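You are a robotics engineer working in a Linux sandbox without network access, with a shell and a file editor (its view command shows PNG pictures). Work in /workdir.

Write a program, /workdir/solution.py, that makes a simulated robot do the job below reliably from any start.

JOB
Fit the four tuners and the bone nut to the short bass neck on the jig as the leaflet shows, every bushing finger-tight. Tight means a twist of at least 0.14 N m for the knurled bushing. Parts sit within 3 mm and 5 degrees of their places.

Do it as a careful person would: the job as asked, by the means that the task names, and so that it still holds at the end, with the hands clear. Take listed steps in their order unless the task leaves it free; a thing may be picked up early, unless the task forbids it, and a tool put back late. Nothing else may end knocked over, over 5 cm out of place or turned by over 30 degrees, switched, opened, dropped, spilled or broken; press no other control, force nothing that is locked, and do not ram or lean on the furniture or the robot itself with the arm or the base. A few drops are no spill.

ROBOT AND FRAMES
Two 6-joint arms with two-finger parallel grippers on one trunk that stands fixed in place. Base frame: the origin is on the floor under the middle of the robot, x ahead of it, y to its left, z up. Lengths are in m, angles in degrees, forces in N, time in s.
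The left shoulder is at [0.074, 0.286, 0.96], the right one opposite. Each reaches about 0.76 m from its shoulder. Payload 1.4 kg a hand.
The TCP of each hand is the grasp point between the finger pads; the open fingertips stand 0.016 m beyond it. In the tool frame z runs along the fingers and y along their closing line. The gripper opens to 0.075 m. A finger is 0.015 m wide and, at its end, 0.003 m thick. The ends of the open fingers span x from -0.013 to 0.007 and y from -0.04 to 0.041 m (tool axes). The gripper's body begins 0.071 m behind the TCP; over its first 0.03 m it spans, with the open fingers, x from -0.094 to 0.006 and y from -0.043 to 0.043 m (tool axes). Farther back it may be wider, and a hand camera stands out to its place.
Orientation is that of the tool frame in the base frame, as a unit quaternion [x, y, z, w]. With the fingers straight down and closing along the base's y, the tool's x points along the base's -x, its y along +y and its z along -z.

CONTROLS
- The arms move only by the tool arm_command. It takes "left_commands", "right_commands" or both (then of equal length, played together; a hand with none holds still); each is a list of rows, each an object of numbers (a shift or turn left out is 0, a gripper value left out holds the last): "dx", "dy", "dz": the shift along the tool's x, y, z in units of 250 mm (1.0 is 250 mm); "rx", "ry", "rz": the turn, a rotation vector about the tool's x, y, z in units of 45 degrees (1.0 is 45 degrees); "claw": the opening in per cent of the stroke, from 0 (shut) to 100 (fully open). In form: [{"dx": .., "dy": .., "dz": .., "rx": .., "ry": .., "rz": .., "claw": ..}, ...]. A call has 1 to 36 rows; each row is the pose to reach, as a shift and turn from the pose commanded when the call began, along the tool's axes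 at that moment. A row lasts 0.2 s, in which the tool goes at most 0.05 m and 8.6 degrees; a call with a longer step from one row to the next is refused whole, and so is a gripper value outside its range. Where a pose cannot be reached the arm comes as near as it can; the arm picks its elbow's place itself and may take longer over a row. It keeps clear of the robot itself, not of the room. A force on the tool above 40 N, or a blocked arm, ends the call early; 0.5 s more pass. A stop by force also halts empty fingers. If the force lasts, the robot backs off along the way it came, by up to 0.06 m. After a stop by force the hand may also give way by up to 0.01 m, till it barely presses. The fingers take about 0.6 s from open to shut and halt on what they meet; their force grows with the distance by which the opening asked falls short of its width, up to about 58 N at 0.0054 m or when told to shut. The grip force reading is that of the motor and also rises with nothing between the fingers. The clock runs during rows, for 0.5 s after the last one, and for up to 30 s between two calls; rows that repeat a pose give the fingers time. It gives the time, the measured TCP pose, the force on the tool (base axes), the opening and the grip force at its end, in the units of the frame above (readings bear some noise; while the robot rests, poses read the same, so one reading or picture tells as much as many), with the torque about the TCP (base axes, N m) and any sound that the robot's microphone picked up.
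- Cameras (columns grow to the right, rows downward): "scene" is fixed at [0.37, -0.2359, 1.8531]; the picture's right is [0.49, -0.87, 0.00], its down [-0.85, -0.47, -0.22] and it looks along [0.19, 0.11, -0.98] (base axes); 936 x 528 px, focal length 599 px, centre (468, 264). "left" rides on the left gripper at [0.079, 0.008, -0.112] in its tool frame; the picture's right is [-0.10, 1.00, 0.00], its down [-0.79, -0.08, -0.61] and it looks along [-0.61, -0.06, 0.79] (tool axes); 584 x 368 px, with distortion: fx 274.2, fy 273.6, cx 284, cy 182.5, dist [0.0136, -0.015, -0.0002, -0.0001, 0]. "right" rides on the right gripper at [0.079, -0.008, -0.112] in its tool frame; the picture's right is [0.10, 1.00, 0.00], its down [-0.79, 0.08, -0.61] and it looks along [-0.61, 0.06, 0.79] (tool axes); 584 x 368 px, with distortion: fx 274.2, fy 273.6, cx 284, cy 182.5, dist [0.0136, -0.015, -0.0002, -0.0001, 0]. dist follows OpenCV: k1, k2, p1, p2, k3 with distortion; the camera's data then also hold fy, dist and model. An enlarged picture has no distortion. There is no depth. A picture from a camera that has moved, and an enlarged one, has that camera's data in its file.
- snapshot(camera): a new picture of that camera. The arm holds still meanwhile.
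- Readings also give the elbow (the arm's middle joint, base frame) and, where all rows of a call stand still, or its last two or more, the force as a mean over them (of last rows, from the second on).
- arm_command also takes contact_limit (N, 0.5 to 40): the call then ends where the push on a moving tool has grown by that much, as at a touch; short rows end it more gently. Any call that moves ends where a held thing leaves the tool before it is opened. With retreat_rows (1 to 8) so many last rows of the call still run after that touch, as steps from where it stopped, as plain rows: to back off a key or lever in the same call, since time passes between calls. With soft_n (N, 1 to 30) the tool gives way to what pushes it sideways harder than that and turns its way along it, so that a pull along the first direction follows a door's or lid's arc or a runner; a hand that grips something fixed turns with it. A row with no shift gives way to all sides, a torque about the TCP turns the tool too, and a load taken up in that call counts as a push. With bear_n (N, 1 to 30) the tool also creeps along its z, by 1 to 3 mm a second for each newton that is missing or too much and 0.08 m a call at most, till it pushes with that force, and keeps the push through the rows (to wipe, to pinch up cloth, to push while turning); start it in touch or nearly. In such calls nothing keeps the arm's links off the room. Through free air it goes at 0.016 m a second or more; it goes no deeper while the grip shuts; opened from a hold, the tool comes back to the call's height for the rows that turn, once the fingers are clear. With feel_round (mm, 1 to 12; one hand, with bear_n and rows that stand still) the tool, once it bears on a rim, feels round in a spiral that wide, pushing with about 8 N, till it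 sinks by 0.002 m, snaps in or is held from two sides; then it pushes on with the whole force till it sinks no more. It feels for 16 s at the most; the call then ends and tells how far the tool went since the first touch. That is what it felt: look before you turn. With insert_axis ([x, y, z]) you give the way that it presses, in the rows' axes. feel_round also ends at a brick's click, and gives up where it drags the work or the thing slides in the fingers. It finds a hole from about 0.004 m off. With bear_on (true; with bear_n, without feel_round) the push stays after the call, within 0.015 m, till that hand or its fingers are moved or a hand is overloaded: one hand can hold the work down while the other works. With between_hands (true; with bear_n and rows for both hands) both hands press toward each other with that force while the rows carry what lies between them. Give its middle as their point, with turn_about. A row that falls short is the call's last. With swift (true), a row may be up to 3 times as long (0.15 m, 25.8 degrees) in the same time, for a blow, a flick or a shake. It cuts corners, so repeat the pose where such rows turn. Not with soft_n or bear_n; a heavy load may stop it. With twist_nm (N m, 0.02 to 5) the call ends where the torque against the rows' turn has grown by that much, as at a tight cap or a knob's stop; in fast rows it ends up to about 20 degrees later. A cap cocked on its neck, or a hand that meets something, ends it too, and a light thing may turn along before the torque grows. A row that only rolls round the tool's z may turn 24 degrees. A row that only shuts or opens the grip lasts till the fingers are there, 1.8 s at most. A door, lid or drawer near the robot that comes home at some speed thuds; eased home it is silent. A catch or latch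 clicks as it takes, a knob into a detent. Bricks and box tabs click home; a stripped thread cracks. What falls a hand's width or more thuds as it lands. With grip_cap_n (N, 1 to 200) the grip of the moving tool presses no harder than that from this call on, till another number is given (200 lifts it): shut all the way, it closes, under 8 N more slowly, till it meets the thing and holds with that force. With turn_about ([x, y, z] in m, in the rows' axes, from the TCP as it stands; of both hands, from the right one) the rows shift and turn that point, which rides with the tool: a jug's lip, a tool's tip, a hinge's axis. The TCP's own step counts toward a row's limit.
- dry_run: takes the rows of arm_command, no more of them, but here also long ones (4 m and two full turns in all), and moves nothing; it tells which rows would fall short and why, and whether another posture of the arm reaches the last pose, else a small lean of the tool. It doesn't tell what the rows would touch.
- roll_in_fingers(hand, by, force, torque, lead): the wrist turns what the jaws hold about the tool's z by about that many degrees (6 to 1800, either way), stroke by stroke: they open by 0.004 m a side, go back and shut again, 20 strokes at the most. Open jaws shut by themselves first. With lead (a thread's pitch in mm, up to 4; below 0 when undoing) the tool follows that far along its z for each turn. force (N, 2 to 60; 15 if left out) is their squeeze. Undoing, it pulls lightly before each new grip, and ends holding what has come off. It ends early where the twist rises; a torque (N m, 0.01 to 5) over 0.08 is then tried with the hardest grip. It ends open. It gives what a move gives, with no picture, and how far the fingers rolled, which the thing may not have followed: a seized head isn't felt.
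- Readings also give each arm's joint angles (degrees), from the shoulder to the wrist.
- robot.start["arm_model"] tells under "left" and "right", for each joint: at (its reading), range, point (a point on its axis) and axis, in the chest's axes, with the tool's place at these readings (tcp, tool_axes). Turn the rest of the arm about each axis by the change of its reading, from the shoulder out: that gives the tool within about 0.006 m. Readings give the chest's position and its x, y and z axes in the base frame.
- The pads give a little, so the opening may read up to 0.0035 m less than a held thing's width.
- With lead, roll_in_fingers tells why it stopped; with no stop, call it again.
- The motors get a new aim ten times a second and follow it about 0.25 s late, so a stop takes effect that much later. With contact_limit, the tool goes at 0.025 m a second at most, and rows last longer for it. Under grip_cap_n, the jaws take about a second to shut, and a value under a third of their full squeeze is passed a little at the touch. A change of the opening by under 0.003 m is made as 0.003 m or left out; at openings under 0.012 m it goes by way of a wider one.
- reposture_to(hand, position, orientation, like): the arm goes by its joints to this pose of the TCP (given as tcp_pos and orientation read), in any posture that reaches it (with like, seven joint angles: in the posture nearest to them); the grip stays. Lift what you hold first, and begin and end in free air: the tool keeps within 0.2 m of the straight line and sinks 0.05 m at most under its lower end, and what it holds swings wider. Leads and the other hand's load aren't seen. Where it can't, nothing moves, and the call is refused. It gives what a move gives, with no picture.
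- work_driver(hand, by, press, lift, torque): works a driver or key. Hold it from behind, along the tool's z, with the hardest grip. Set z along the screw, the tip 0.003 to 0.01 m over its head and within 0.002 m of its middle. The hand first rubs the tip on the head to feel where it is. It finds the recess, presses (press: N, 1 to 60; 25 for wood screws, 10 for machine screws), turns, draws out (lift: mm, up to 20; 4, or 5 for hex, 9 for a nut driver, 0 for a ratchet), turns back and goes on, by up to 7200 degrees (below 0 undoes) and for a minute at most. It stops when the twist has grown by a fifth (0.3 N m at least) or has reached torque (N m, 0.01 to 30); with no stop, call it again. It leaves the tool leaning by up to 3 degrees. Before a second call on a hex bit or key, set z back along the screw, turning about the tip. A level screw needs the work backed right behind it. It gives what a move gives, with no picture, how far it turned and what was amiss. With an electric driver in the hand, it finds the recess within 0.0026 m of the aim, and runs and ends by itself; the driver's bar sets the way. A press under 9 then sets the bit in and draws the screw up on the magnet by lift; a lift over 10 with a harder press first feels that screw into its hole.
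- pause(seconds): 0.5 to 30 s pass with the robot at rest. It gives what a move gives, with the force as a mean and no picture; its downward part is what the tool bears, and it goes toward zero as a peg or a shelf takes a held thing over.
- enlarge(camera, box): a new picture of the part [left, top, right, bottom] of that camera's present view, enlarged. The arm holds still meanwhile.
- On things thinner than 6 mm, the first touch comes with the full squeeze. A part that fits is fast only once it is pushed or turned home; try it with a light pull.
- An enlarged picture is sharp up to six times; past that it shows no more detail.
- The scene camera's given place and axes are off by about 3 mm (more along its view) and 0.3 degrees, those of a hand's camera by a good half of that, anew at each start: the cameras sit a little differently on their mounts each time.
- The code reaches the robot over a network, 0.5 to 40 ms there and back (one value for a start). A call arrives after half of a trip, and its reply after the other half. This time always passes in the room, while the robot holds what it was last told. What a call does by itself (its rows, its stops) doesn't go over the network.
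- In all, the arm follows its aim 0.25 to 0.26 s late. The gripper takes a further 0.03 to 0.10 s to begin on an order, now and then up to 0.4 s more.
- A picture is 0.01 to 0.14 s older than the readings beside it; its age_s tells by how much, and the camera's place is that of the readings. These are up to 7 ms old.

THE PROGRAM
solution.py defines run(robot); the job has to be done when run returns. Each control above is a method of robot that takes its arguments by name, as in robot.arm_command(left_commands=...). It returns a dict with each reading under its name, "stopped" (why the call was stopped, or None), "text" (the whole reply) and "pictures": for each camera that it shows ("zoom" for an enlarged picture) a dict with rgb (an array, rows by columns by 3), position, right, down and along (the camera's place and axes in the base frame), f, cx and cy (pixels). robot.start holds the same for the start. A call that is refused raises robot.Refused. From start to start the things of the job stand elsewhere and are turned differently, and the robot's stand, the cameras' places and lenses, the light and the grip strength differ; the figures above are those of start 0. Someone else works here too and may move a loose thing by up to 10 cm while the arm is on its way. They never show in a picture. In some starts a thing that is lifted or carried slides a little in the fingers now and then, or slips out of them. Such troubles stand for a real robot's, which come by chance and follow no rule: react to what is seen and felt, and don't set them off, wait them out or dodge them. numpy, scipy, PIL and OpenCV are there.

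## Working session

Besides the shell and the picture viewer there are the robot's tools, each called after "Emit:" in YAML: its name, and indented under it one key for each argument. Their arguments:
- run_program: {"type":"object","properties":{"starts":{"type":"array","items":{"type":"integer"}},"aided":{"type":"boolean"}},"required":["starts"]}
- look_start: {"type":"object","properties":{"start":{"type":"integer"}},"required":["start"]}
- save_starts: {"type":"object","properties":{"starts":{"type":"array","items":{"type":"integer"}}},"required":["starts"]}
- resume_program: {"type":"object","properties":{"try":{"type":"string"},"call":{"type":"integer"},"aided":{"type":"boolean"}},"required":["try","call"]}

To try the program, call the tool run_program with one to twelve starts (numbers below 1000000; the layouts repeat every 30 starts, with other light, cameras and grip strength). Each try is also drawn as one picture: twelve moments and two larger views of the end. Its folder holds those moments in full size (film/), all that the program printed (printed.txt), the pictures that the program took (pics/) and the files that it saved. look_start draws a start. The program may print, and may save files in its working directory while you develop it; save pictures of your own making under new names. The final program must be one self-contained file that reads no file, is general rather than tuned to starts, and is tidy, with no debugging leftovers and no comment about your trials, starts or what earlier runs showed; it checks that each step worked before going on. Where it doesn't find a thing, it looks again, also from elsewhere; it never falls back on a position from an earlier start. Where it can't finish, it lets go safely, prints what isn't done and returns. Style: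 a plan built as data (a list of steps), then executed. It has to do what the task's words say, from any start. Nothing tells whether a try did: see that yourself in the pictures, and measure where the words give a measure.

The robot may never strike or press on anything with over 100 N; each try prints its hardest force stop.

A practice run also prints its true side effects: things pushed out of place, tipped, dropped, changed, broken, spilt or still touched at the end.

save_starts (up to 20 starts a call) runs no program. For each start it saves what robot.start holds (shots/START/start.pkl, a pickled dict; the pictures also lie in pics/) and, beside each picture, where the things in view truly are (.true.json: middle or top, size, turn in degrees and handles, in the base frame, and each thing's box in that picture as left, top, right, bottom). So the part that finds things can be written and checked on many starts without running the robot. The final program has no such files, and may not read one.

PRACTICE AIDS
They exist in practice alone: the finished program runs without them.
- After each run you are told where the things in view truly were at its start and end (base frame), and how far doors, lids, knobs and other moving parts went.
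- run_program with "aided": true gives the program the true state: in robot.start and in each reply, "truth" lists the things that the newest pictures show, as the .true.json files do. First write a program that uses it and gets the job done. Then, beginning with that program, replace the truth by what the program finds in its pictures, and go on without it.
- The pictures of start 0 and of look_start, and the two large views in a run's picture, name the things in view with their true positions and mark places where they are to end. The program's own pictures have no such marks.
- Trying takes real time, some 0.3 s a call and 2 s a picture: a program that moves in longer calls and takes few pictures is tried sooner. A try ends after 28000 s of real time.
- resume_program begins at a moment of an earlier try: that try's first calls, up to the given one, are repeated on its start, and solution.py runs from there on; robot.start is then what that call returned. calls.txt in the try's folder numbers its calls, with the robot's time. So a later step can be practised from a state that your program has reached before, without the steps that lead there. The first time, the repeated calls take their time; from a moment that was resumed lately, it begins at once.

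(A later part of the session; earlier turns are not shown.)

```bash
cd /workdir; cat src/60_moves.py src/65_neck.py src/70_rings.py src/90_plan.py
```

```text
# ---------------------------------------------------------------- taking and placing

HOVER = 0.006


def locate(cell, arm, part):
    """Corrects a loose part's pose from the hand's camera; a washer on the rest goes with the rest."""
    rest = [t for t in cell.loose if t.kind == "rest" or (t.kind == "washer" and t.place[2] > BENCH + 0.01)]
    sigma = spread(3, 0, 0, 1 if part in rest else 4 * (part.kind in PERIOD))
    return cell.refit(arm, [cell.look(arm)], rest if part in rest else [part], sigma) > 0.3


def shut(arm, hold):
    """Closes the fingers and tells whether they are as far apart as the part is wide."""
    arm.fingers(max(hold.width - 7, 0) * MM, 6, grip_cap_n=hold.force)
    return -3.5 < arm.width / MM - hold.width < 1.5


def take(cell, part, leg):
    """Closes the fingers on a loose part and lifts it."""
    arm, grip = leg.arm, leg.grip

    def above(height):
        return arm.lifted(arm.solve(part.pose @ grip), height)

    cell.travel(arm, above(0.045), width=leg.hold.opening * MM)
    if not locate(cell, arm, part):
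        raise Setback(f"the {part.kind} is not where it was")
    arm.settle(arm.pose(above(0.045)), spread(2.5, 10, 2, 2))
    arm.rise(apply(part.pose @ grip, PAD)[2] + 0.004 - apply(arm.pose(), PAD)[2])
    locate(cell, arm, part)
    arm.settle(part.pose @ grip, spread(1.3, 1.0, 1.5, 1.5))
    if not shut(arm, leg.hold):
        raise Setback(f"the fingers missed the {part.kind}")
    cell.loose.remove(part)
    arm.hold(part, MASS.get(part.kind, 0.0))
    arm.rise(0.02)


def inspect(cell, arm, anchors=None):
    """Looks where the hand is, and how the part sits in it."""
    part = arm.held
    if not arm.holding():
        raise Setback(f"the {part.kind} has slipped out of the fingers")
    cell.refit(arm, [cell.look(arm, anchors)], [part], spread(1, 2, 2, 3 * (part.kind in PERIOD)))


def hand_for(arm, leg, height, lead=0.0):
    """The hand's pose that has the held part that high over its goal, and further out by lead."""
    across = (leg.goal @ leg.grip)[:3, 1]
    outward = (leg.goal[:3, 3] - shoulder(arm.side)) * [1, 1, 0]
    move = np.r_[lead * outward / np.linalg.norm(outward) + [0, 0, height], -leg.tilt * DEG * across]
    return motion(move, leg.goal[:3, 3]) @ leg.goal @ inverse(arm.grip)


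def over_goal(arm, leg):
    return arm.held.place[2] - leg.goal[2, 3]


def line_up(cell, arm, leg, entry, tolerance, lead=0.0):
    """Looks and trims till a press will take the held part through its place's entry, that high over the goal."""
    for wider in (1, 1.2, 1.4, 1.6):
        inspect(cell, arm, list(cell.fitted.values()))
        if not arm.settle(hand_for(arm, leg, entry, lead), wider * tolerance, arm.grip[:3, 3], HOVER):
            return


def insert(cell, arm, leg, entry, depth, tolerance):
    """Carries the held part over its place and presses it in through the entry, by that depth."""
    cell.travel(arm, arm.lifted(arm.solve(hand_for(arm, leg, entry)), 0.024))
    for lead in (0.3, 0.3, -0.5, 1.1, -1.2, 1.8):
        line_up(cell, arm, leg, entry, tolerance, lead * MM)
        arm.press(over_goal(arm, leg) - entry + depth, 0.004)
        inspect(cell, arm, list(cell.fitted.values()))
        if over_goal(arm, leg) < entry - 0.55 * depth:
            return
        arm.rise(0.008)
    raise Setback(f"the {arm.held.kind} does not go into its place")


def let_go(arm, width):
    arm.load = NO_LOAD
    arm.send([arm.aim_for(arm.q, 0)], hold=1)
    arm.fingers(width * MM)
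    part, arm.held = arm.held, None
    return part


def leave_fitted(cell, leg, index, pose, height):
    """Lets go of the held part in its place and lifts the hand off it."""
    part = let_go(leg.arm, leg.hold.release)
    part.pose, cell.fitted[part.kind, index] = pose, part
    leg.arm.rise(height)
    return part


def measure(cell, arm, part, sigma):
    """How far a fitted part is seen from where it should be; None if it is not seen."""
    view = cell.look(arm, [thing for thing in cell.fitted.values() if thing is not part])
    pose = part.pose
    quality = cell.refit(arm, [view], [part], sigma)
    off, part.pose = gap(part.pose, pose), pose
    return off if quality > 0.3 else None


def set_down(cell, arm, goal):
    """Puts the held part down, upright, at a free place."""
    cell.travel(arm, arm.lifted(arm.solve(goal @ inverse(arm.grip)), 0.02))
    with contextlib.suppress(Setback):
        inspect(cell, arm)
    arm.settle(goal @ inverse(arm.grip), spread(2, 15, 2, 4), arm.grip[:3, 3], 0.015, 4)
    arm.press(arm.held.place[2] - goal[2, 3], 0.002)
    part = let_go(arm, arm.width / MM + 16)
    part.pose = standing(*part.place[:2], heading(part.pose), goal[2, 3] - BENCH)
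    cell.loose.append(part)
    arm.rise(0.035)


def fetch(cell, kind, goal):
    """Has an arm take a loose part of that kind, in a grip with which it can be fitted at the goal."""
    part = cell.loose_part(kind, goal)
    for _ in range(4):
        leg = Planner(cell, part).leg(goal)
        if not cell.take_turn(leg.arm):
            leg = Planner(cell, part).leg(goal)
            cell.take_turn(leg.arm)
        take(cell, part, leg)
        if leg.last:
            return leg.arm, leg
        set_down(cell, leg.arm, leg.goal)
    raise Setback(f"no grip was found for the {kind}")


def on_post(cell, index, height):
    return cell.jig.pose @ shift(0, -PITCH * MM * index, height * MM)


def fit_tuner(cell, index):
    arm, leg = fetch(cell, "tuner", on_post(cell, index, BOARD))
    insert(cell, arm, leg, (RIM - BOARD) * MM, (RIM - BOARD) * MM, spread(0.5, 3.5, 1.3, 1.0))
    measure(cell, arm, leave_fitted(cell, leg, index, leg.goal, 0.04), spread(1, 1, 1, 2))
# ---------------------------------------------------------------- the neck

NECK_MIDDLE = np.array([NECK_AXIS - 1, -297.0, 16.0]) * MM
HEAD_MIDDLE = np.array([0.0, -1.5 * PITCH, HEAD_BACK]) * MM
OVER_TIPS, OVER_THREADS = ((BOARD + top - CORK_TOP - HEAD_BACK) * MM for top in (POST_TOP, THREAD_TOP))


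def neck_pinch(y, cant, lean):
    """The hand's pose on the neck, in its frame, and the width between the pads (mm).

    The closing line is canted, so that the far pad bears on the fretboard's edge and the near
    pad under the round back; the hand leans along the neck.
    """
    c, s = np.cos(cant * DEG), np.sin(cant * DEG)
    width = half_width(y) * c + (FRETBOARD - SLOT_FLOOR) * s + np.hypot(half_width(y) * c, 22 * s)
    edge = shift((NECK_AXIS + half_width(y)) * MM, y * MM, FRETBOARD * MM) @ turn("y", -cant)
    depth = 6 + 0.4 * max(0, 20 - cant)
    return edge @ shift(-width / 2 * MM) @ pinch(np.copysign(90, lean), abs(lean), -depth), width


def neck_over(seat, height, roll=0.0, pitch=0.0):
    """The neck with its head that high over the seat, and rolled and pitched about the head."""
    return seat @ shift(*HEAD_MIDDLE) @ shift(z=height) @ turn("y", -roll) @ turn("x", pitch) @ shift(*-HEAD_MIDDLE)


def neck_leg(cell, neck, seat):
    """The best grip for the neck; where the arm falls short, the neck is carried rolled a little."""
    around, own = cell.relief(0.003, neck), Relief([neck], 0.004)
    best = Leg(np.inf)
    for arm, y, cant, lean in itertools.product(cell.arms, range(-330, -265, 15), range(0, 29, 2), range(-45, 50, 10)):
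        grip, width = neck_pinch(y, cant, lean)
        hand, skin = neck.pose @ grip, hand_skin(round(width + 10) * MM)
        cost = ((y - NECK_MIDDLE[1] / MM) / 30) ** 2 + (cant / 22) ** 2 + (lean / 50) ** 2
        if cost > best.cost or room(joints_for(arm.side, hand)) < -10:
            continue
        if around.headroom(apply(hand, skin)) < MM or own.headroom(apply(hand, skin[skin[:, 2] < -0.05])) < MM:
            continue
        cost += strain(arm.solve(hand, 1)) + strain(arm.solve(shift(z=0.07) @ hand, 1))
        for roll in range(0, 15, 2):
            hands = [neck_over(seat, height, roll) @ grip for height in (OVER_TIPS + 0.01, OVER_THREADS * (roll > 2))]
            total = cost + (roll / 6) ** 2 + sum(strain(arm.solve(hand, 1)) for hand in hands) / 2
            if total < best.cost and around.headroom(apply(hands[1], skin)) > MM:
                best = Leg(total, arm, Hold(width - 0.5, width + 12, width + 14, 200), grip, seat, roll)
    if best.cost == np.inf:
        raise Setback("no arm can take the neck to the jig")
    return best


def take_neck(cell, neck, leg):
    arm, inward = leg.arm, leg.grip[:3, 2] * [1, 0, 1]

    def short_of_grip(distance):
        return neck.pose @ shift(*(-distance * inward / np.linalg.norm(inward))) @ leg.grip

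    cell.travel(arm, arm.solve(short_of_grip(0.05)), width=leg.hold.opening * MM)
    if cell.refit(arm, [cell.look(arm)], [neck], spread(1, 0, 0, 0.2)) < 0.3:
        raise Setback("the neck is not where it was")
    arm.line(short_of_grip(0.025))
    arm.settle(short_of_grip(0.025), spread(2, 3, 2, 2))
    arm.line(short_of_grip(0.003))
    cell.look(arm)
    arm.settle(short_of_grip(0), spread(1.5, 1, 1.5, 1.2))
    arm.fingers(0, 6, grip_cap_n=200)
    if abs(arm.width / MM - leg.hold.width + 1) > 4:
        raise Setback("the fingers missed the neck")
    cell.loose.remove(neck)
    arm.hold(neck, MASS["neck"], NECK_MIDDLE)


def inspect_neck(cell, arm, sigma=spread(1, 1.5, 1, 0.4)):
    """Looks how the neck lies in the fingers, and tells how high its head is over its seat."""
    views = [cell.look(arm), cell.close_up(apply(arm.held.pose, HEAD_MIDDLE))]
    if cell.refit(arm, views, [arm.held], sigma) < 0.3:
        raise Setback("the neck is not seen in the fingers")
    return apply(arm.held.pose, HEAD_MIDDLE)[2] - BENCH - (CORK_TOP + HEAD_BACK) * MM


def thread_neck(cell, arm, leg):
    """Starts the head's holes on the four posts."""
    for _ in range(4):
        for wider in (1, 1.1, 1.2, 1.4, 1.6):
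            inspect_neck(cell, arm)
            entry = neck_over(leg.goal, OVER_TIPS, leg.tilt, 1.0) @ inverse(arm.grip)
            if not arm.settle(entry, wider * spread(0.9, 5, 1.5, 0.5), apply(arm.grip, HEAD_MIDDLE), 0.01, 5):
                break
        arm.press(apply(arm.held.pose, HEAD_MIDDLE)[2] - apply(entry @ arm.grip, HEAD_MIDDLE)[2] + 0.013)
        if inspect_neck(cell, arm) < OVER_TIPS - 0.005:
            return
        arm.rise(0.02)
    raise Setback("the neck does not go over the posts")


def leave_neck(arm, leg):
    """Opens the fingers and draws them off the neck the way they came."""
    inward = arm.pose()[:3, 2] * [1, 0, 1]
    let_go(arm, leg.hold.release)
    arm.line(shift(*(-0.05 * inward / np.linalg.norm(inward))) @ arm.pose())


def fit_neck(cell, _):
    seat = cell.jig.pose @ shift(z=CORK_TOP * MM)
    neck = cell.loose_part("neck", seat)
    leg = neck_leg(cell, neck, seat)
    if not cell.take_turn(leg.arm):
        leg = neck_leg(cell, neck, seat)
        cell.take_turn(leg.arm)
    arm, lying = leg.arm, neck.pose
    take_neck(cell, neck, leg)
    for height in (0.025, CORK_TOP * MM + OVER_TIPS + 0.02):
        arm.line(shift(z=height) @ lying @ inverse(arm.grip))
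        inspect_neck(cell, arm, spread(2, 3, 3, 1))
    arm.line(neck_over(seat, OVER_TIPS + 0.022, leg.tilt, 1.0) @ inverse(arm.grip))
    thread_neck(cell, arm, leg)
    if leg.tilt <= 2:
        arm.rise(-inspect_neck(cell, arm), pace=0.2)
        inspect_neck(cell, arm)
    leave_neck(arm, leg)
    neck.pose, cell.fitted["neck", 0] = seat, neck
    measure(cell, arm, neck, spread(1, 3, 1, 0.5))
# ---------------------------------------------------------------- washers, bushings and the nut

FACE, TIPS, THREADS = CORK_TOP + HEAD_FACE, BOARD + POST_TOP, BOARD + THREAD_TOP
BUSHING_START, BUSHING_HOME = THREADS - 2.5, FACE + WASHER_THICK
KNURL, TIGHT = HOLDS["bushing"][0], 0.14


def thread_on(cell, kind, index, height):
    """Takes a ring and lowers it over a post, down to that height."""
    arm, leg = fetch(cell, kind, on_post(cell, index, height))
    insert(cell, arm, leg, (TIPS - height) * MM, 0.006, spread(0.9, 3.5, 2.5, 4))
    arm.settle(hand_for(arm, leg, (THREADS - height) * MM), spread(0.7, 4, 3, 5), arm.grip[:3, 3], 0.004, 3)
    arm.press(over_goal(arm, leg), 0.002)
    return leg


def fit_washer(cell, index):
    leg = thread_on(cell, "washer", index, FACE + 5)
    measure(cell, leg.arm, leave_fitted(cell, leg, index, on_post(cell, index, FACE), 0.03), spread(0.3, 4, 1, 0))


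def fit_bushing(cell, index):
    leg = thread_on(cell, "bushing", index, BUSHING_START)
    measure(cell, leg.arm, leave_fitted(cell, leg, index, on_post(cell, index, BUSHING_START), 0.025), spread(0.3, 4, 1, 0))


def sweep(cell, arm, bushing):
    """The lean and the headings of the widest clockwise swing round a bushing; it has to begin at ease."""
    costs = np.roll(Planner(cell, bushing).costs(arm, bushing.pose, KNURL, KNURL.release), len(YAWS) // 2, 0)
    swings = [(0, 0, 0, 0)]
    for (lean, *_), column in zip(KNURL.grips, costs.T):
        for free, run in itertools.groupby(zip(YAWS[::-1] - 180, column[::-1]), lambda entry: entry[1] < 3.5):
            run = np.array(list(itertools.dropwhile(lambda entry: entry[1] > 2.7, run)))
            if free and len(run):
                swings.append((len(run) - run[:, 1].mean(), lean, run[0, 0], run[-1, 0]))
    return max(swings)


class Spanner:
    """Turns a bushing stroke by stroke, with the leaning hand swinging round the post."""

    SHORT = 5

    def __init__(self, cell, index):
        self.cell, self.bushing, self.trim = cell, cell.fitted["bushing", index], np.zeros(3)
        self.home = on_post(cell, index, BUSHING_HOME)
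        swings = {arm: sweep(cell, arm, self.bushing) for arm in cell.arms}
        self.arm = max(swings, key=swings.get)
        _, lean, first, last = swings[self.arm]
        self.angle = first - last
        if self.angle < 30:
            raise Setback("no arm has room to turn the bushing")
        self.grips = [pinch(yaw, lean, KNURL.corners[0]) for yaw in np.linspace(first, last, int(self.angle / 7.2) + 2)]

    @property
    def height(self):
        """How high the bushing stands over the washer."""
        return self.bushing.place[2] - self.home[2, 3]

    def look(self):
        anchors = [thing for thing in self.cell.fitted.values() if thing is not self.bushing]
        view = self.cell.look(self.arm, anchors)
        others = anchors + hand_parts(self.arm.pose(), self.arm.width) + [GROUND]
        guesses = [Thing("bushing", shift(z=z) @ self.home) for z in np.arange(0, 0.0075, MM)]
        fits = {guess: Fit([view], [guess], others, guess.place, spread(0.3, 2, 0.3, 0), (3, 1.5)) for guess in guesses}
        best = max(fits, key=lambda guess: fits[guess].quality)
        if fits[best].quality > 0.35:
            self.bushing.pose = shift(z=best.moved(fits[best].move).place[2] - self.home[2, 3]) @ self.home

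    def swing(self, grips, trim=(0, 0, 0), **options):
        self.arm.follow([self.arm.solve(shift(*trim) @ self.bushing.pose @ grip) for grip in grips], **options)

    def straddle(self):
        """Lowers the open fingers round the bushing, in the middle of the swing."""
        arm, grip = self.arm, self.grips[len(self.grips) // 2]
        self.cell.take_turn(arm)
        self.cell.travel(arm, arm.lifted(arm.solve(self.bushing.pose @ grip), 0.028), width=KNURL.release * MM)
        self.look()
        arm.settle(shift(z=0.028) @ self.bushing.pose @ grip, spread(2.5, 10, 2, 3))
        arm.rise(apply(self.bushing.pose @ grip, PAD)[2] + 0.002 - apply(arm.pose(), PAD)[2])

    def swing_back(self):
        """Opens and goes back to the first grip; each miss there trims the swings that follow."""
        turns = [np.linalg.norm(gap(self.bushing.pose @ grip, self.arm.pose())[3:]) for grip in self.grips]
        grips = self.grips[max(np.argmin(turns) - 1, 0)::-1]
        for _ in range(5):
            self.swing(grips, self.trim, width=KNURL.release * MM, wait=2)
            self.look()
            miss = self.arm.miss(self.bushing.pose @ self.grips[0], PAD)[0][:3]
            near = np.abs(miss).max() < 0.003
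            self.trim = np.clip(self.trim + (0.4 if near else 0.8) * miss, -0.01, 0.01)
            if near:
                return
            grips = self.grips[1:3] + self.grips[3::-1]
        raise Setback("the fingers do not get round the bushing")

    def stroke(self, force, length=None):
        """Swings clockwise with that grip; tells the twist felt at the end, or None if the fingers came off."""
        self.swing_back()
        width = (KNURL.width - 7 if force else KNURL.release) * MM
        try:
            self.swing(self.grips[1:length], width=width, wait=3, grip_cap_n=force or KNURL.force)
        except Halt:
            return None
        if force and self.arm.width < (KNURL.width - 3.5) * MM:
            return None
        return self.arm.moment[2] + np.cross(self.arm.pose()[:3, 3] - self.bushing.place, self.arm.force)[2]

    def is_tight(self, idle):
        """Short strokes with the hardest grip, till the bushing has twice borne the twist or runs freely."""
        twists = []
        while len(twists) < 8:
            twist = self.stroke(200, self.SHORT)
            twists.append(0.6 * TIGHT if twist is None else twist - idle)
            if sum(twist > 1.2 * TIGHT for twist in twists) == 2 or max(twists) < 0.5 * TIGHT:
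                break
        return sum(twist > 1.2 * TIGHT for twist in twists) == 2


def tighten(cell, index):
    """Runs a bushing down with long, light strokes and makes it tight with short, hard ones."""
    spanner = Spanner(cell, index)
    spanner.straddle()
    idle, tight = spanner.stroke(0, spanner.SHORT) or 0.0, False
    for _ in range(6 + int(3000 / spanner.angle)):
        free = spanner.stroke(KNURL.force) is not None
        spanner.bushing.pose = shift(z=-min(spanner.angle / 360 * MM, max(spanner.height, 0))) @ spanner.bushing.pose
        tight = (spanner.height < 0.3 * MM or not free) and spanner.is_tight(idle)
        if tight:
            break
    spanner.arm.fingers(KNURL.release * MM)
    spanner.arm.rise(0.028)
    spanner.arm.find_aim()
    spanner.look()
    if not tight or spanner.height > 1.2 * MM:
        raise Setback("the bushing is not tight on its washer")


def fit_nut(cell, _):
    slot = cell.fitted["neck", 0].pose @ shift(NECK_AXIS * MM, SLOT * MM, SLOT_FLOOR * MM)
    arm, leg = fetch(cell, "nut", slot)
    depth = (FRETBOARD - SLOT_FLOOR) * MM
    insert(cell, arm, leg, depth, depth, np.array([1.2 * MM, 0.4 * MM, 3.5 * MM, 2 * DEG, 2 * DEG, 1 * DEG]))
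    measure(cell, leg.arm, leave_fitted(cell, leg, 0, leg.goal, 0.02), spread(1, 2, 2, 1))
# ---------------------------------------------------------------- the plan

Step = collections.namedtuple("Step", "name action index")
POSTS = range(4)
PLAN = ([Step(f"tuner {i + 1} in its pocket", fit_tuner, i) for i in POSTS]
        + [Step("the neck over the posts", fit_neck, 0)]
        + [Step(f"washer {i + 1} on its post", fit_washer, i) for i in POSTS]
        + [step for i in POSTS for step in (Step(f"bushing {i + 1} on its post", fit_bushing, i),
                                            Step(f"bushing {i + 1} tight", tighten, i))]
        + [Step("the nut in its slot", fit_nut, 0)])
TRIES = 5


def stand_down(cell, arm):
    """Frees a hand after a setback: what it still holds goes back where it came from."""
    if arm.aim is not None and arm.holding():
        set_down(cell, arm, arm.taken_from)
    elif arm.aim is not None and np.abs(arm.q - FOLDED).max() > 5:
        let_go(arm, min(arm.width / MM + 12, STROKE / MM))
        arm.rise(0.05)
    if arm.aim is not None:
        arm.find_aim()
    cell.park(arm)


def carry_out(cell, step):
    """Does a step; after each setback the hands are freed and everything is looked for anew."""
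    for attempt in range(TRIES):
        try:
            if attempt or not cell.fitted:
                for arm in cell.arms:
                    stand_down(cell, arm)
                cell.survey()
            step.action(cell, step.index)
            return True
        except (Setback, cell.robot.Refused) as trouble:
            print(f"{step.name}: {trouble}")
    return False


def run(robot):
    cell = Cell(robot)
    left = list(itertools.dropwhile(lambda step: carry_out(cell, step), PLAN))
    for arm in cell.arms:
        with contextlib.suppress(Setback, robot.Refused):
            stand_down(cell, arm)
    print("Not done: " + "; ".join(step.name for step in left) if left else "The job is done.")
```

```bash
cd /workdir; cat src/10_shapes.py src/20_vision.py
```

```text
# ---------------------------------------------------------------- shapes (in mm)

WALL, WOOD, CHERRY, CORK = (150, 135, 105), (175, 143, 97), (170, 110, 60), (160, 110, 62)
MAPLE, ROSEWOOD, WALNUT = (212, 160, 66), (62, 50, 50), (95, 62, 48)
BLACK, GRAPHITE, SLATE, SHADOW = (28, 28, 28), (35, 35, 35), (55, 58, 60), (55, 35, 18)
BONE, STEEL, BRASS, BRONZE, MIRROR = (240, 235, 212), (185, 178, 162), (235, 190, 50), (150, 95, 20), None


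class Solid:
    """A convex piece of a thing: its face planes, its edges, points on its skin and its colour.

    traced tells which edges are looked for in pictures: "all", "upper" or "none".
    """

    def __init__(self, corners, colour, traced="all"):
        corners = np.asarray(corners, float) * MM
        hull = ConvexHull(corners)
        self.planes, face = np.unique(np.round(hull.equations, 7), axis=0, return_inverse=True)
        self.corners, self.colour = corners[hull.vertices], colour
        self.triangles = corners[hull.simplices]
        ends, faces = [], []
        for i, simplex in enumerate(hull.simplices):
            for k, j in enumerate(hull.neighbors[i]):
                underneath = min(self.planes[face[i], 2], self.planes[face[j], 2]) < -0.9
                wanted = traced == "all" or (traced == "upper" and not underneath)
                if i < j and face[i] != face[j] and wanted:
                    a, b = corners[np.delete(simplex, k)]
                    cuts = np.linspace(a, b, int(np.linalg.norm(b - a) / 0.02) + 2)
                    ends += zip(cuts, cuts[1:])
                    faces += [(face[i], face[j])] * (len(cuts) - 1)
        self.ends, self.faces = np.reshape(ends, (-1, 2, 3)), np.array(faces, int).reshape(-1, 2)
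        normals = self.planes[self.faces, :3]
        self.sharp = (normals[:, 0] * normals[:, 1]).sum(1) < 0.5

    @functools.lru_cache(None)
    def skin(self, spacing):
        points = [self.corners]
        for triangle in self.triangles:
            tip = np.linalg.norm(np.roll(triangle, 1, 0) - np.roll(triangle, -1, 0), axis=1).argmin()
            a, b, c = np.roll(triangle, -tip, 0)
            length = max(np.linalg.norm(b - a), np.linalg.norm(c - a))
            for share in np.linspace(0, 1, int(length / spacing) + 2)[1:]:
                count = int(share * np.linalg.norm(c - b) / spacing) + 2
                points.append(np.linspace(a + share * (b - a), a + share * (c - a), count))
        points = np.concatenate(points)
        return points[np.unique(np.round(points / (0.7 * spacing)), axis=0, return_index=True)[1]]


def prism(outline, low, high, colour, traced="all"):
    return Solid([(x, y, z) for x, y in outline for z in (low, high)], colour, traced)


def box(xs, ys, zs, colour, traced="all"):
    return Solid(list(itertools.product(xs, ys, zs)), colour, traced)


def lathe(profile, colour, x=0.0, y=0.0, sides=24, traced="all"):
    """A round piece with an upright axis, from (diameter, height) pairs."""
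    angles = np.arange(sides) * 2 * np.pi / sides
    return Solid([(x + d / 2 * np.cos(a), y + d / 2 * np.sin(a), z)
                  for d, z in profile for a in angles], colour, traced)


def spot(diameter, z, colour, x=0.0, y=0.0, sides=24):
    return lathe([(diameter, z), (diameter, z + 0.06)], colour, x, y, sides)


PITCH = 45.0
BOARD, RIM, CORK_TOP = 18.0, 25.0, 24.0
CASE, THREAD_TOP, POST_TOP = 13.0, 38.0, 52.0
HEAD_BACK, HEAD_FACE, SLOT_FLOOR, FRETBOARD = 8.0, 22.0, 24.0, 29.0
NECK_AXIS, SLOT, NECK_END = -12.0, -180.0, -554.5
RIDGE, SEAT_PITCH, WASHER_THICK, BUSHING_HIGH, NUT_HIGH = 15.0, 48.0, 2.0, 9.0, 10.5


def half_width(y):
    return 19.0 + 9.0 * (y - SLOT) / (NECK_END - SLOT)


def jig_shape():
    """The origin is on the bench under the first pocket; the pockets follow along -y."""
    solids = [box((-52.2, 62.6), (40.0, -569.2), (0, BOARD), CHERRY),
              box((-47.0, 23.0), (-490.0, -549.5), (BOARD, CORK_TOP), CORK)]
    for x, y in itertools.product((-40.7, 50.6), (28.1, -560.3)):
        solids.append(lathe([(7.4, BOARD), (4.4, BOARD + 1.5)], STEEL, x, y, 12))
    for y in -PITCH * np.arange(4):
        high = (BOARD, RIM)
        solids.append(box((-19.5, -16.0), (y - 17.4, y + 17.4), high, SLATE))
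        for side in (-1, 1):
            solids.append(box((-19.5, 19.5), (y + side * 13.5, y + side * 17.4), high, SLATE))
            solids.append(box((16.0, 19.5), (y + side * 5.5, y + side * 17.4), high, SLATE))
    return solids


def neck_shape():
    """The origin is under the first hole, level with the back of the heel."""
    def strip(start, end):
        return [(NECK_AXIS + side * half_width(y), y) for y in (start, end) for side in (-1, 1)]

    head = [(17.8, 23.8), (13.8, 27.8), (-15.9, 27.8), (-46.0, -9.9), (-52.0, -124.8),
            (-31.0, -172.0), (7.0, -172.0), (17.8, -150.0)]
    back = [(NECK_AXIS + half_width(y) * np.cos(a), y, SLOT_FLOOR - 22 * np.sin(a))
            for y in (-172.0, -470.0) for a in np.linspace(0, np.pi, 9)]
    solids = [prism(head, HEAD_BACK, HEAD_FACE, MAPLE, "upper"),
              prism(strip(SLOT - 3, NECK_END), SLOT_FLOOR, FRETBOARD, ROSEWOOD),
              prism(strip(SLOT + 3, SLOT + 8), SLOT_FLOOR, FRETBOARD, ROSEWOOD),
              Solid(back, MAPLE, "none"),
              prism(strip(-470.0, NECK_END), 0, SLOT_FLOOR, MAPLE, "none")]
    solids += [spot(13.0, HEAD_FACE, SHADOW, 0, -PITCH * i) for i in range(4)]
    frets = SLOT - 583.2 * (1 - 0.5 ** (np.arange(18) / 12))
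    solids += [spot(5.5, FRETBOARD, BONE, NECK_AXIS, frets[i - 1:i + 1].mean(), 12)
               for i in (3, 5, 7, 9, 12, 15, 17)]
    return solids


def tuner_shape():
    """The origin is under the post; the key points along x."""
    key = [(x, side * y) for x, y in ((30.6, 5.9), (44.3, 14.7), (55.0, 9.8)) for side in (-1, 1)]
    rounding = [(0, 2, 1), (2, 0, 1), (1, 2, 0), (2, 1, 0), (0, 2, CASE - 2.4), (2, 0, CASE - 2.4),
                (0.6, 2, CASE - 1), (2, 0.6, CASE - 1), (2, 2, CASE - 0.5)]
    case = [(sx * (15.2 - a), sy * (12.8 - b), z)
            for sx in (-1, 1) for sy in (-1, 1) for a, b, z in rounding]
    return [Solid(case, STEEL), box((-13.4, 13.4), (-11, 11), (CASE - 0.5, CASE - 0.4), (225, 222, 212)),
            prism(key, 8.2, 11.7, STEEL, "upper"), box((15, 31), (-2.2, 2.2), (7.8, 12), STEEL, "none"),
            lathe([(11.8, CASE - 0.5), (11.8, THREAD_TOP - 1.5), (9, THREAD_TOP)], MIRROR),
            lathe([(9, THREAD_TOP), (9, POST_TOP - 2.5), (6.2, POST_TOP)], MIRROR),
            spot(6.2, POST_TOP, STEEL, sides=16)]


def rest_shape():
    """The origin is on the bench under the first washer; the others follow along -y."""
    return [box((-21.8, 21.8), (24.5, -224.5), (0, 6), WALNUT),
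            box((-3, 3), (21, -165), (6, RIDGE), WALNUT, "none"),
            box((-7, 7), (-186, -210), (6, 11), WALNUT, "none")]


def ring_shape(outer, high, colour):
    return [lathe([(outer - 1.6, 0), (outer, 0.8), (outer, high - 0.6), (outer - 1, high - 0.1)], colour, sides=32)]


def finger_shape(side):
    """In tool axes, with the pad at y = 0; from its end back to the slide."""
    sections = [[(x, side * y, z) for x in (back, 6.0) for y in (0, thick)]
                for back, thick, z in ((-5.9, 2.9, 14.3), (-26.2, 7.5, -12.3), (-50.0, 26.1, -58.2))]
    return [Solid(sections[0] + sections[1], BLACK), Solid(sections[1] + sections[2], BLACK)]


SHAPES = {
    "jig": jig_shape(),
    "neck": neck_shape(),
    "tuner": tuner_shape(),
    "rest": rest_shape(),
    "washer": ring_shape(24, WASHER_THICK, GRAPHITE) + [spot(13.3, WASHER_THICK, WALNUT)],
    "bushing": ring_shape(20.3, BUSHING_HIGH, BRONZE) + [spot(19.8, BUSHING_HIGH - 0.1, BRASS),
                                                         spot(13.6, BUSHING_HIGH, (85, 62, 35))],
    "nut": [box((-19, 19), (-2.4, 2.4), (0, NUT_HIGH), BONE)],
    "bench": [box((-500, 700), (-1500, 1500), (-30, 0), WOOD, "none")],
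    "rear": [box((85, 400), (-1200, 600), (0, 250), WALL, "none")],
    "side": [box((-170, 400), (-600, 0), (0, 105), WALL, "none"),
             box((-170, 400), (-600, -90), (0, 200), WALL, "none")],
    "finger+": finger_shape(1),
    "finger-": finger_shape(-1),
    "palm": [box((-94, 6), (-48, 48), (-101, -58), BLACK, "none"),
             box((-76, -12), (-32, 32), (-200, -101), BLACK, "none")],
    "camera": [box((62, 96), (-25, 25), (-132, -100), BLACK, "none"),
               box((-12, 70), (-6, 6), (-135, -112), BLACK, "none")],
}


class Thing:
    """A shape at a pose."""

    def __init__(self, kind, pose):
        self.kind, self.pose, self.solids = kind, pose, SHAPES[kind]

    @property
    def place(self):
        return self.pose[:3, 3]

    def moved(self, move):
        return Thing(self.kind, move @ self.pose)

    def skin(self, spacing=0.004):
        return apply(self.pose, np.concatenate([solid.skin(spacing) for solid in self.solids]))


GROUND = Thing("bench", standing(0.6, 0))


def hand_parts(pose, width):
    return [Thing("finger+", pose @ shift(y=width / 2)), Thing("finger-", pose @ shift(y=-width / 2)),
            Thing("palm", pose)]


@functools.lru_cache(None)
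def hand_skin(width):
    parts = hand_parts(np.eye(4), width) + [Thing("camera", np.eye(4))]
    return np.concatenate([part.skin(0.003 if "finger" in part.kind else 0.008) for part in parts])


class Relief:
    """How high the things stand over each square millimetre of the bench, with a margin round them."""

    CORNER, SIZE = np.array([0.0, -0.9]), np.array([1000, 1800])

    def __init__(self, things, margin):
        heights = np.zeros(self.SIZE, np.float32)
        solids = [apply(thing.pose, solid.corners) for thing in things for solid in thing.solids]
        for corners in sorted(solids, key=lambda corners: corners[:, 2].max()):
            outline = cv2.convexHull(self.cells(corners)[:, ::-1].copy())
            cv2.fillConvexPoly(heights, outline, float(corners[:, 2].max() - BENCH))
        disc = cv2.getStructuringElement(cv2.MORPH_ELLIPSE, (2 * round(margin / MM) + 1,) * 2)
        self.heights = cv2.dilate(heights, disc)

    def cells(self, points):
        return np.clip(np.round((points[:, :2] - self.CORNER) / MM), 0, self.SIZE - 1).astype(np.int32)

    def headroom(self, points):
        return (points[:, 2] - BENCH - self.heights[tuple(self.cells(points).T)]).min()


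# ---------------------------------------------------------------- laying shapes over pictures

class View:
    """A picture with its camera; the pose's axes are the picture's right, down and along."""

    def __init__(self, picture):
        self.rgb = np.ascontiguousarray(picture["rgb"], np.uint8)
        self.size = np.array(self.rgb.shape[1::-1])
        self.focal = np.array([picture["f"], picture.get("fy", picture["f"])], float)
        self.centre = np.array([picture["cx"], picture["cy"]], float)
        self.bend = np.asarray(picture.get("dist", (0, 0)), float)[:2]
        self.pose = np.eye(4)
        axes = np.stack([picture["right"], picture["down"], picture["along"]], 1)
        self.pose[:3, :3] = Rotation.from_matrix(axes).as_matrix()
        self.pose[:3, 3] = picture["position"]
        self.blurred = {}

    def swell(self, flat):
        r2 = np.minimum((flat ** 2).sum(-1, keepdims=True), 2.0)
        return 1 + r2 * (self.bend[0] + r2 * self.bend[1])

    def depth(self, points):
        return (points - self.pose[:3, 3]) @ self.pose[:3, 2]

    def project(self, points):
        local = (np.asarray(points, float) - self.pose[:3, 3]) @ self.pose[:3, :3]
        flat = local[..., :2] / np.maximum(local[..., 2:], 1e-3)
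        return flat * self.swell(flat) * self.focal + self.centre

    def rays(self, pixels):
        flat = (np.asarray(pixels, float) - self.centre) / self.focal
        flat = flat / self.swell(flat / self.swell(flat))
        return flat @ self.pose[:3, :2].T + self.pose[:3, 2]

    def shows(self, pixels, border=0):
        return ((pixels > border) & (pixels < self.size - border)).all(-1)

    def gain(self):
        """The factors that bring the bench top, which most of the work area shows, to its own colour."""
        level = np.stack(np.meshgrid(np.linspace(0.4, 0.8, 40), np.linspace(-0.5, 0.4, 80), BENCH), -1)
        pixels = self.project(level.reshape(-1, 3))
        seen = self.colours(pixels[None], 2.0)[0, self.shows(pixels)]
        return np.float32(WOOD) / np.median(seen, axis=0).clip(20) if len(seen) else 1.0

    def colours(self, pixels, blur):
        if blur not in self.blurred:
            self.blurred[blur] = cv2.GaussianBlur(self.rgb, (0, 0), blur)
        return cv2.remap(self.blurred[blur], (pixels - 0.5).astype(np.float32), None,
                         cv2.INTER_LINEAR, borderMode=cv2.BORDER_REPLICATE).astype(np.float32)


def cast(view, things, pixels):
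    """What each pixel should show: its depth, the solid's number and its colour (nan: a mirror)."""
    rays = view.rays(pixels)
    depth, owner = np.full(len(rays), 9.0), np.full(len(rays), -1)
    colour = np.tile(np.array(WALL, float), (len(rays), 1))
    number = -1
    for thing in things:
        eye, local = apply(inverse(thing.pose), view.pose[:3, 3]), rays @ thing.pose[:3, :3]
        for solid in thing.solids:
            number += 1
            corners = apply(thing.pose, solid.corners)
            ahead = view.depth(corners) > 0.01
            if not ahead.any():
                continue
            near = np.arange(len(rays))
            if ahead.all():
                outline = view.project(corners)
                near = near[((pixels > outline.min(0) - 2) & (pixels < outline.max(0) + 2)).all(1)]
            if not len(near):
                continue
            slope = local[near] @ solid.planes[:, :3].T + 1e-12
            meets = -(solid.planes[:, :3] @ eye + solid.planes[:, 3]) / slope
            entries = np.where(slope < 0, meets, -9.0)
            face, entry = entries.argmax(1), entries.max(1)
            hit = (entry < np.where(slope > 0, meets, 9.0).min(1)) & (entry > 0) & (entry < depth[near])
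            upward = solid.planes[face[hit], :3] @ thing.pose[2, :3]
            near = near[hit]
            depth[near], owner[near] = entry[hit], number
            shade = (0.65 + 0.35 * upward)[:, None]
            colour[near] = shade * solid.colour if solid.colour else np.nan
    return depth, owner, colour


class Edges:
    """Points on the visible edges of some things, with the change of colour expected at each."""

    def __init__(self, view, things, others, spacing=4.0):
        ends, owners, number = [np.zeros((0, 2, 3))], [np.zeros((0, 2), int)], -1
        for k, thing in enumerate(things):
            eye = apply(inverse(thing.pose), view.pose[:3, 3])
            for solid in thing.solids:
                number += 1
                if len(solid.ends):
                    front = (solid.planes[:, :3] @ eye + solid.planes[:, 3] > 0)[solid.faces].sum(1)
                    seen = (front == 1) | ((front == 2) & solid.sharp)
                    ends.append(apply(thing.pose, solid.ends[seen]))
                    owners.append(np.tile([number, k], (seen.sum(), 1)))
        ends, owners = np.concatenate(ends), np.concatenate(owners)
        pixels = view.project(ends)
        keep = (view.depth(ends) > 0.02).all(1) & view.shows(pixels.mean(1), -0.3 * view.size[0])
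        ends, owners, run = ends[keep], owners[keep], pixels[keep, 1] - pixels[keep, 0]
        lengths = np.linalg.norm(run, axis=1) + 1e-9
        marks = np.arange(spacing / 2, lengths.sum(), max(spacing, lengths.sum() / 2500))
        piece = np.searchsorted(lengths.cumsum(), marks)
        share = (lengths.cumsum()[piece] - marks) / lengths[piece]
        points = ends[piece, 1] + share[:, None] * (ends[piece, 0] - ends[piece, 1])
        normals = (run[piece] / lengths[piece, None])[:, ::-1] * [1, -1]
        pixels = view.project(points)
        sides = np.concatenate([pixels + 1.2 * normals, pixels - 1.2 * normals])
        depth, owner, colour = (np.array(np.split(a, 2)) for a in cast(view, things + others, sides))
        own, mirror = owner == owners[piece, 0], np.isnan(colour[..., 0]).any(0)
        hidden = (~own & (depth < view.depth(points) - 0.004 - 3 * view.depth(points) ** 2
                          / view.focal[0] / np.abs(view.pose[2, 3] - points[:, 2]).clip(0.02))).any(0)
        contrast = np.nan_to_num(colour[0] - colour[1])
        strength = np.linalg.norm(contrast, axis=1)
        keep = (view.shows(pixels, 4) & own.any(0) & ~hidden
                & np.where(mirror, ~np.isnan(colour[..., 0]).all(0), strength > 25))
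        self.view, self.points, self.normals = view, points[keep], normals[keep]
        self.contrast = (contrast / (strength[:, None] + 1e-9))[keep]
        self.mirror, self.thing = mirror[keep], owners[piece, 1][keep]

    def response(self, change):
        """How well changes of colour (edges by trials by 3) match what is expected, 0 to 1."""
        signed = np.einsum("ijk,ik->ij", change, self.contrast)
        value = np.where(self.mirror[:, None], 0.7 * np.linalg.norm(change, axis=2), signed)
        return value.clip(0) / (np.abs(value) + 12)

    def scores(self, moves, blur):
        """The mean match of the edges after each of the moves."""
        scores = []
        for some in np.array_split(moves, len(moves) // 400 + 1):
            points = np.einsum("kab,ib->ika", some[:, :3, :3], self.points) + some[:, :3, 3]
            pixels, step = self.view.project(points), blur * self.normals[:, None]
            change = self.view.colours(pixels + step, blur) - self.view.colours(pixels - step, blur)
            scores.append((self.response(0.5 * change) * self.view.shows(pixels)).mean(0))
        return np.concatenate(scores)

    def offsets(self, move, reach):
        """How far along its normal each edge is found, and how clearly."""
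        steps = np.arange(-reach - 2, reach + 2.01, 0.5)
        pixels = self.view.project(apply(move, self.points))[:, None] + steps[:, None] * self.normals[:, None]
        along = 1.5 * self.normals[:, None, ::-1] * [1, -1]
        profile = sum(self.view.colours(pixels + k * along, 0.7) for k in (-1, 0, 1)) / 3
        match, steps = self.response((profile[:, 3:] - profile[:, :-3]) / 1.5), steps[:-3] + 0.75
        left, middle, right = match[:, :-2], match[:, 1:-1], match[:, 2:]
        peaks = np.where((middle >= left) & (middle > right), middle, 0)
        best = (peaks * np.exp(-0.5 * (steps[1:-1] / reach) ** 2)).argmax(1)
        a, b, c = (m[np.arange(len(best)), best] for m in (left, middle, right))
        found = steps[1:-1][best] + 0.25 * ((a - c) / np.minimum(a - 2 * b + c, -1e-6)).clip(-2, 2)
        return found, (2.5 * peaks[np.arange(len(best)), best] - 0.25).clip(0, 1)

    def jacobian(self, move, pivot):
        points = apply(move, self.points)
        here = self.view.project(points)
        slope = np.stack([((self.view.project(points + 1e-5 * axis) - here) * self.normals).sum(1)
                          for axis in np.eye(3)], 1) / 1e-5
        return np.hstack([slope, np.cross(points - pivot, slope)])


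class Fit:
    """The move that lays some things over pictures of them, and how well it does.

    sigma holds the move to what is likely; information is what the pictures tell about it,
    and quality the share of the expected edges that is seen.
    """

    def __init__(self, views, things, others, pivot, sigma, reaches=(6, 3, 1.5), start=None):
        self.move = np.eye(4) if start is None else start
        self.information, self.quality, self.count = np.zeros((6, 6)), 0.0, 0
        self.shares = np.zeros((2, len(things)))
        prior = np.diag(np.asarray(sigma) ** -2.0) if np.ndim(sigma) == 1 else np.linalg.inv(sigma)
        for reach in reaches:
            moved = [thing.moved(self.move) for thing in things]
            sets = [e for e in (Edges(view, moved, others) for view in views) if len(e.points)]
            if not sets:
                return
            base = inverse(self.move)
            for _ in range(3):
                since, centre = self.move @ base, apply(self.move, pivot)
                found, clear = map(np.concatenate, zip(*(e.offsets(since, reach) for e in sets)))
                jacobian = np.concatenate([e.jacobian(since, centre) for e in sets])
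                so_far, step = gap(self.move @ shift(*pivot), shift(*pivot)), np.zeros(6)
                for width in (reach, 0.6 * reach, 0.4 * reach + 0.2):
                    weight = clear / (1 + ((found - jacobian @ step) / width) ** 2) ** 2
                    self.information = jacobian.T @ (jacobian * weight[:, None]) / (2 + reach) ** 2
                    pull = jacobian.T @ (weight * found) / (2 + reach) ** 2
                    step = np.linalg.solve(self.information + prior, pull - prior @ so_far)
                self.move = motion(step, centre) @ self.move
        seen = clear * np.exp(-0.5 * ((found - jacobian @ step) / 1.2) ** 2)
        owner = np.concatenate([e.thing for e in sets])
        self.shares = np.array([np.bincount(owner, w, len(things)) for w in (seen, None)])
        self.quality, self.count = seen.mean(), len(seen)


def best_fit(views, things, others, pivot, sigma, moves, blur=2.0, tries=3):
    """Tries the moves on the first view and refines the best few that differ."""
    edges = Edges(views[0], things, others)
    if len(edges.points) < 10:
        return Fit(views, things, others, pivot, sigma)
    edges = Edges(views[0], things, others, 4.0 * max(1, len(edges.points) / 250))
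    scores, fits = edges.scores(moves, blur), []
    probes = edges.points[::len(edges.points) // 6 + 1]
    places = views[0].project(np.einsum("kab,ib->kia", moves[:, :3, :3], probes) + moves[:, None, :3, 3])
    for _ in range(tries):
        best = scores.argmax()
        if fits and scores[best] < 0.75 * top:
            break
        top = top if fits else scores[best]
        fits.append(Fit(views, things, others, pivot, sigma, (3 * blur, 2 * blur, 3, 1.5), moves[best]))
        scores[np.linalg.norm(places - places[best], axis=2).mean(1) < 3 * blur] = -1
    most = max(fit.count for fit in fits) + 1
    return max(fits, key=lambda fit: fit.quality * min(1, fit.count / most / 0.7))


def grid(pivot, axes, spans, steps):
    """Moves along and about the given axes: spans and steps hold three shifts and three turns."""
    ranges = [np.arange(-round(span / step), round(span / step) + 1) * step if span else [0.0]
              for span, step in zip(spans, steps)]
    twists = np.stack(np.meshgrid(*ranges), -1).reshape(-1, 2, 3) @ axes.T
    return motion(twists.reshape(-1, 6), pivot)


def scatter(pivot, sigma, count=600):
    """Moves of a likely size, the first of them none at all."""
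    return motion(np.random.default_rng(0).normal(size=(count, 6)) * sigma * np.linspace(0, 2, count)[:, None] ** 0.5, pivot)


def slopes(picture, hue, low, high):
    """Which way a map grows in that hue between two levels, with strong edges counting alike."""
    grey = np.clip((picture @ np.float32(hue) - low) / (high - low), 0.1, 0.9).astype(np.float32)
    slope = np.stack(np.gradient(cv2.GaussianBlur(grey, (0, 0), 1.2)), -1)
    return slope / (np.linalg.norm(slope, axis=2, keepdims=True) + 0.15)


def likely_poses(view, model, top, hue, yaws, region, step=0.0015):
    """Where and how turned a thing, lying as the model does, best matches the picture."""
    corners = apply(model.pose, np.concatenate([solid.corners for solid in model.solids]))
    radius = int(min(np.linalg.norm(corners[:, :2], axis=1).max(), 0.2) / step) + 4
    size = (np.subtract(region[1], region[0]) / step).astype(int) + 1
    x, y = np.meshgrid(*(region[0][i] + step * np.arange(-radius, size[i] + radius) for i in (0, 1)),
                       indexing="ij")
    level = np.stack([x, y, np.full_like(x, BENCH + top * MM)], -1)
    shown = view.shows(view.project(level), 2) & (view.depth(level) > 0.02)
    eye = View({"rgb": np.zeros((2 * radius + 1,) * 2 + (3,)), "f": 5 / step, "cx": radius, "cy": radius,
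                "position": (0, 0, level[0, 0, 2] + 5), "right": (0, 1, 0), "down": (1, 0, 0),
                "along": (0, 0, -1)})
    drawn = cast(eye, [model, Thing("bench", standing(0, 0))], np.indices(eye.size).T.reshape(-1, 2))[2]
    drawn = np.where(np.isnan(drawn), STEEL, drawn).reshape(eye.rgb.shape).astype(np.float32)
    low, high = np.dot(WOOD, hue), (drawn @ hue).max()
    field = slopes(view.colours(view.project(level), 0.7) * view.gain(), hue, low, high) * shown[..., None]
    best, best_yaw = np.full(size, -1.0), np.zeros(size)
    for yaw in yaws:
        spin = cv2.getRotationMatrix2D((radius, radius), float(yaw), 1)
        pattern = slopes(cv2.warpAffine(drawn, spin, drawn.shape[:2], borderValue=WOOD), hue, low, high)
        score = cv2.matchTemplate(field, pattern, cv2.TM_CCORR) / (pattern ** 2).sum()
        best_yaw[score > best], best = yaw, np.maximum(score, best)
    peaks = np.argwhere((best >= cv2.dilate(best, np.ones((9, 9)))) & (best > 0.25))
    return [(shift(*(region[0] + step * peak)) @ turn("z", best_yaw[tuple(peak)]) @ model.pose,
             best[tuple(peak)]) for peak in peaks[np.argsort(-best[tuple(peaks.T)])]]
```

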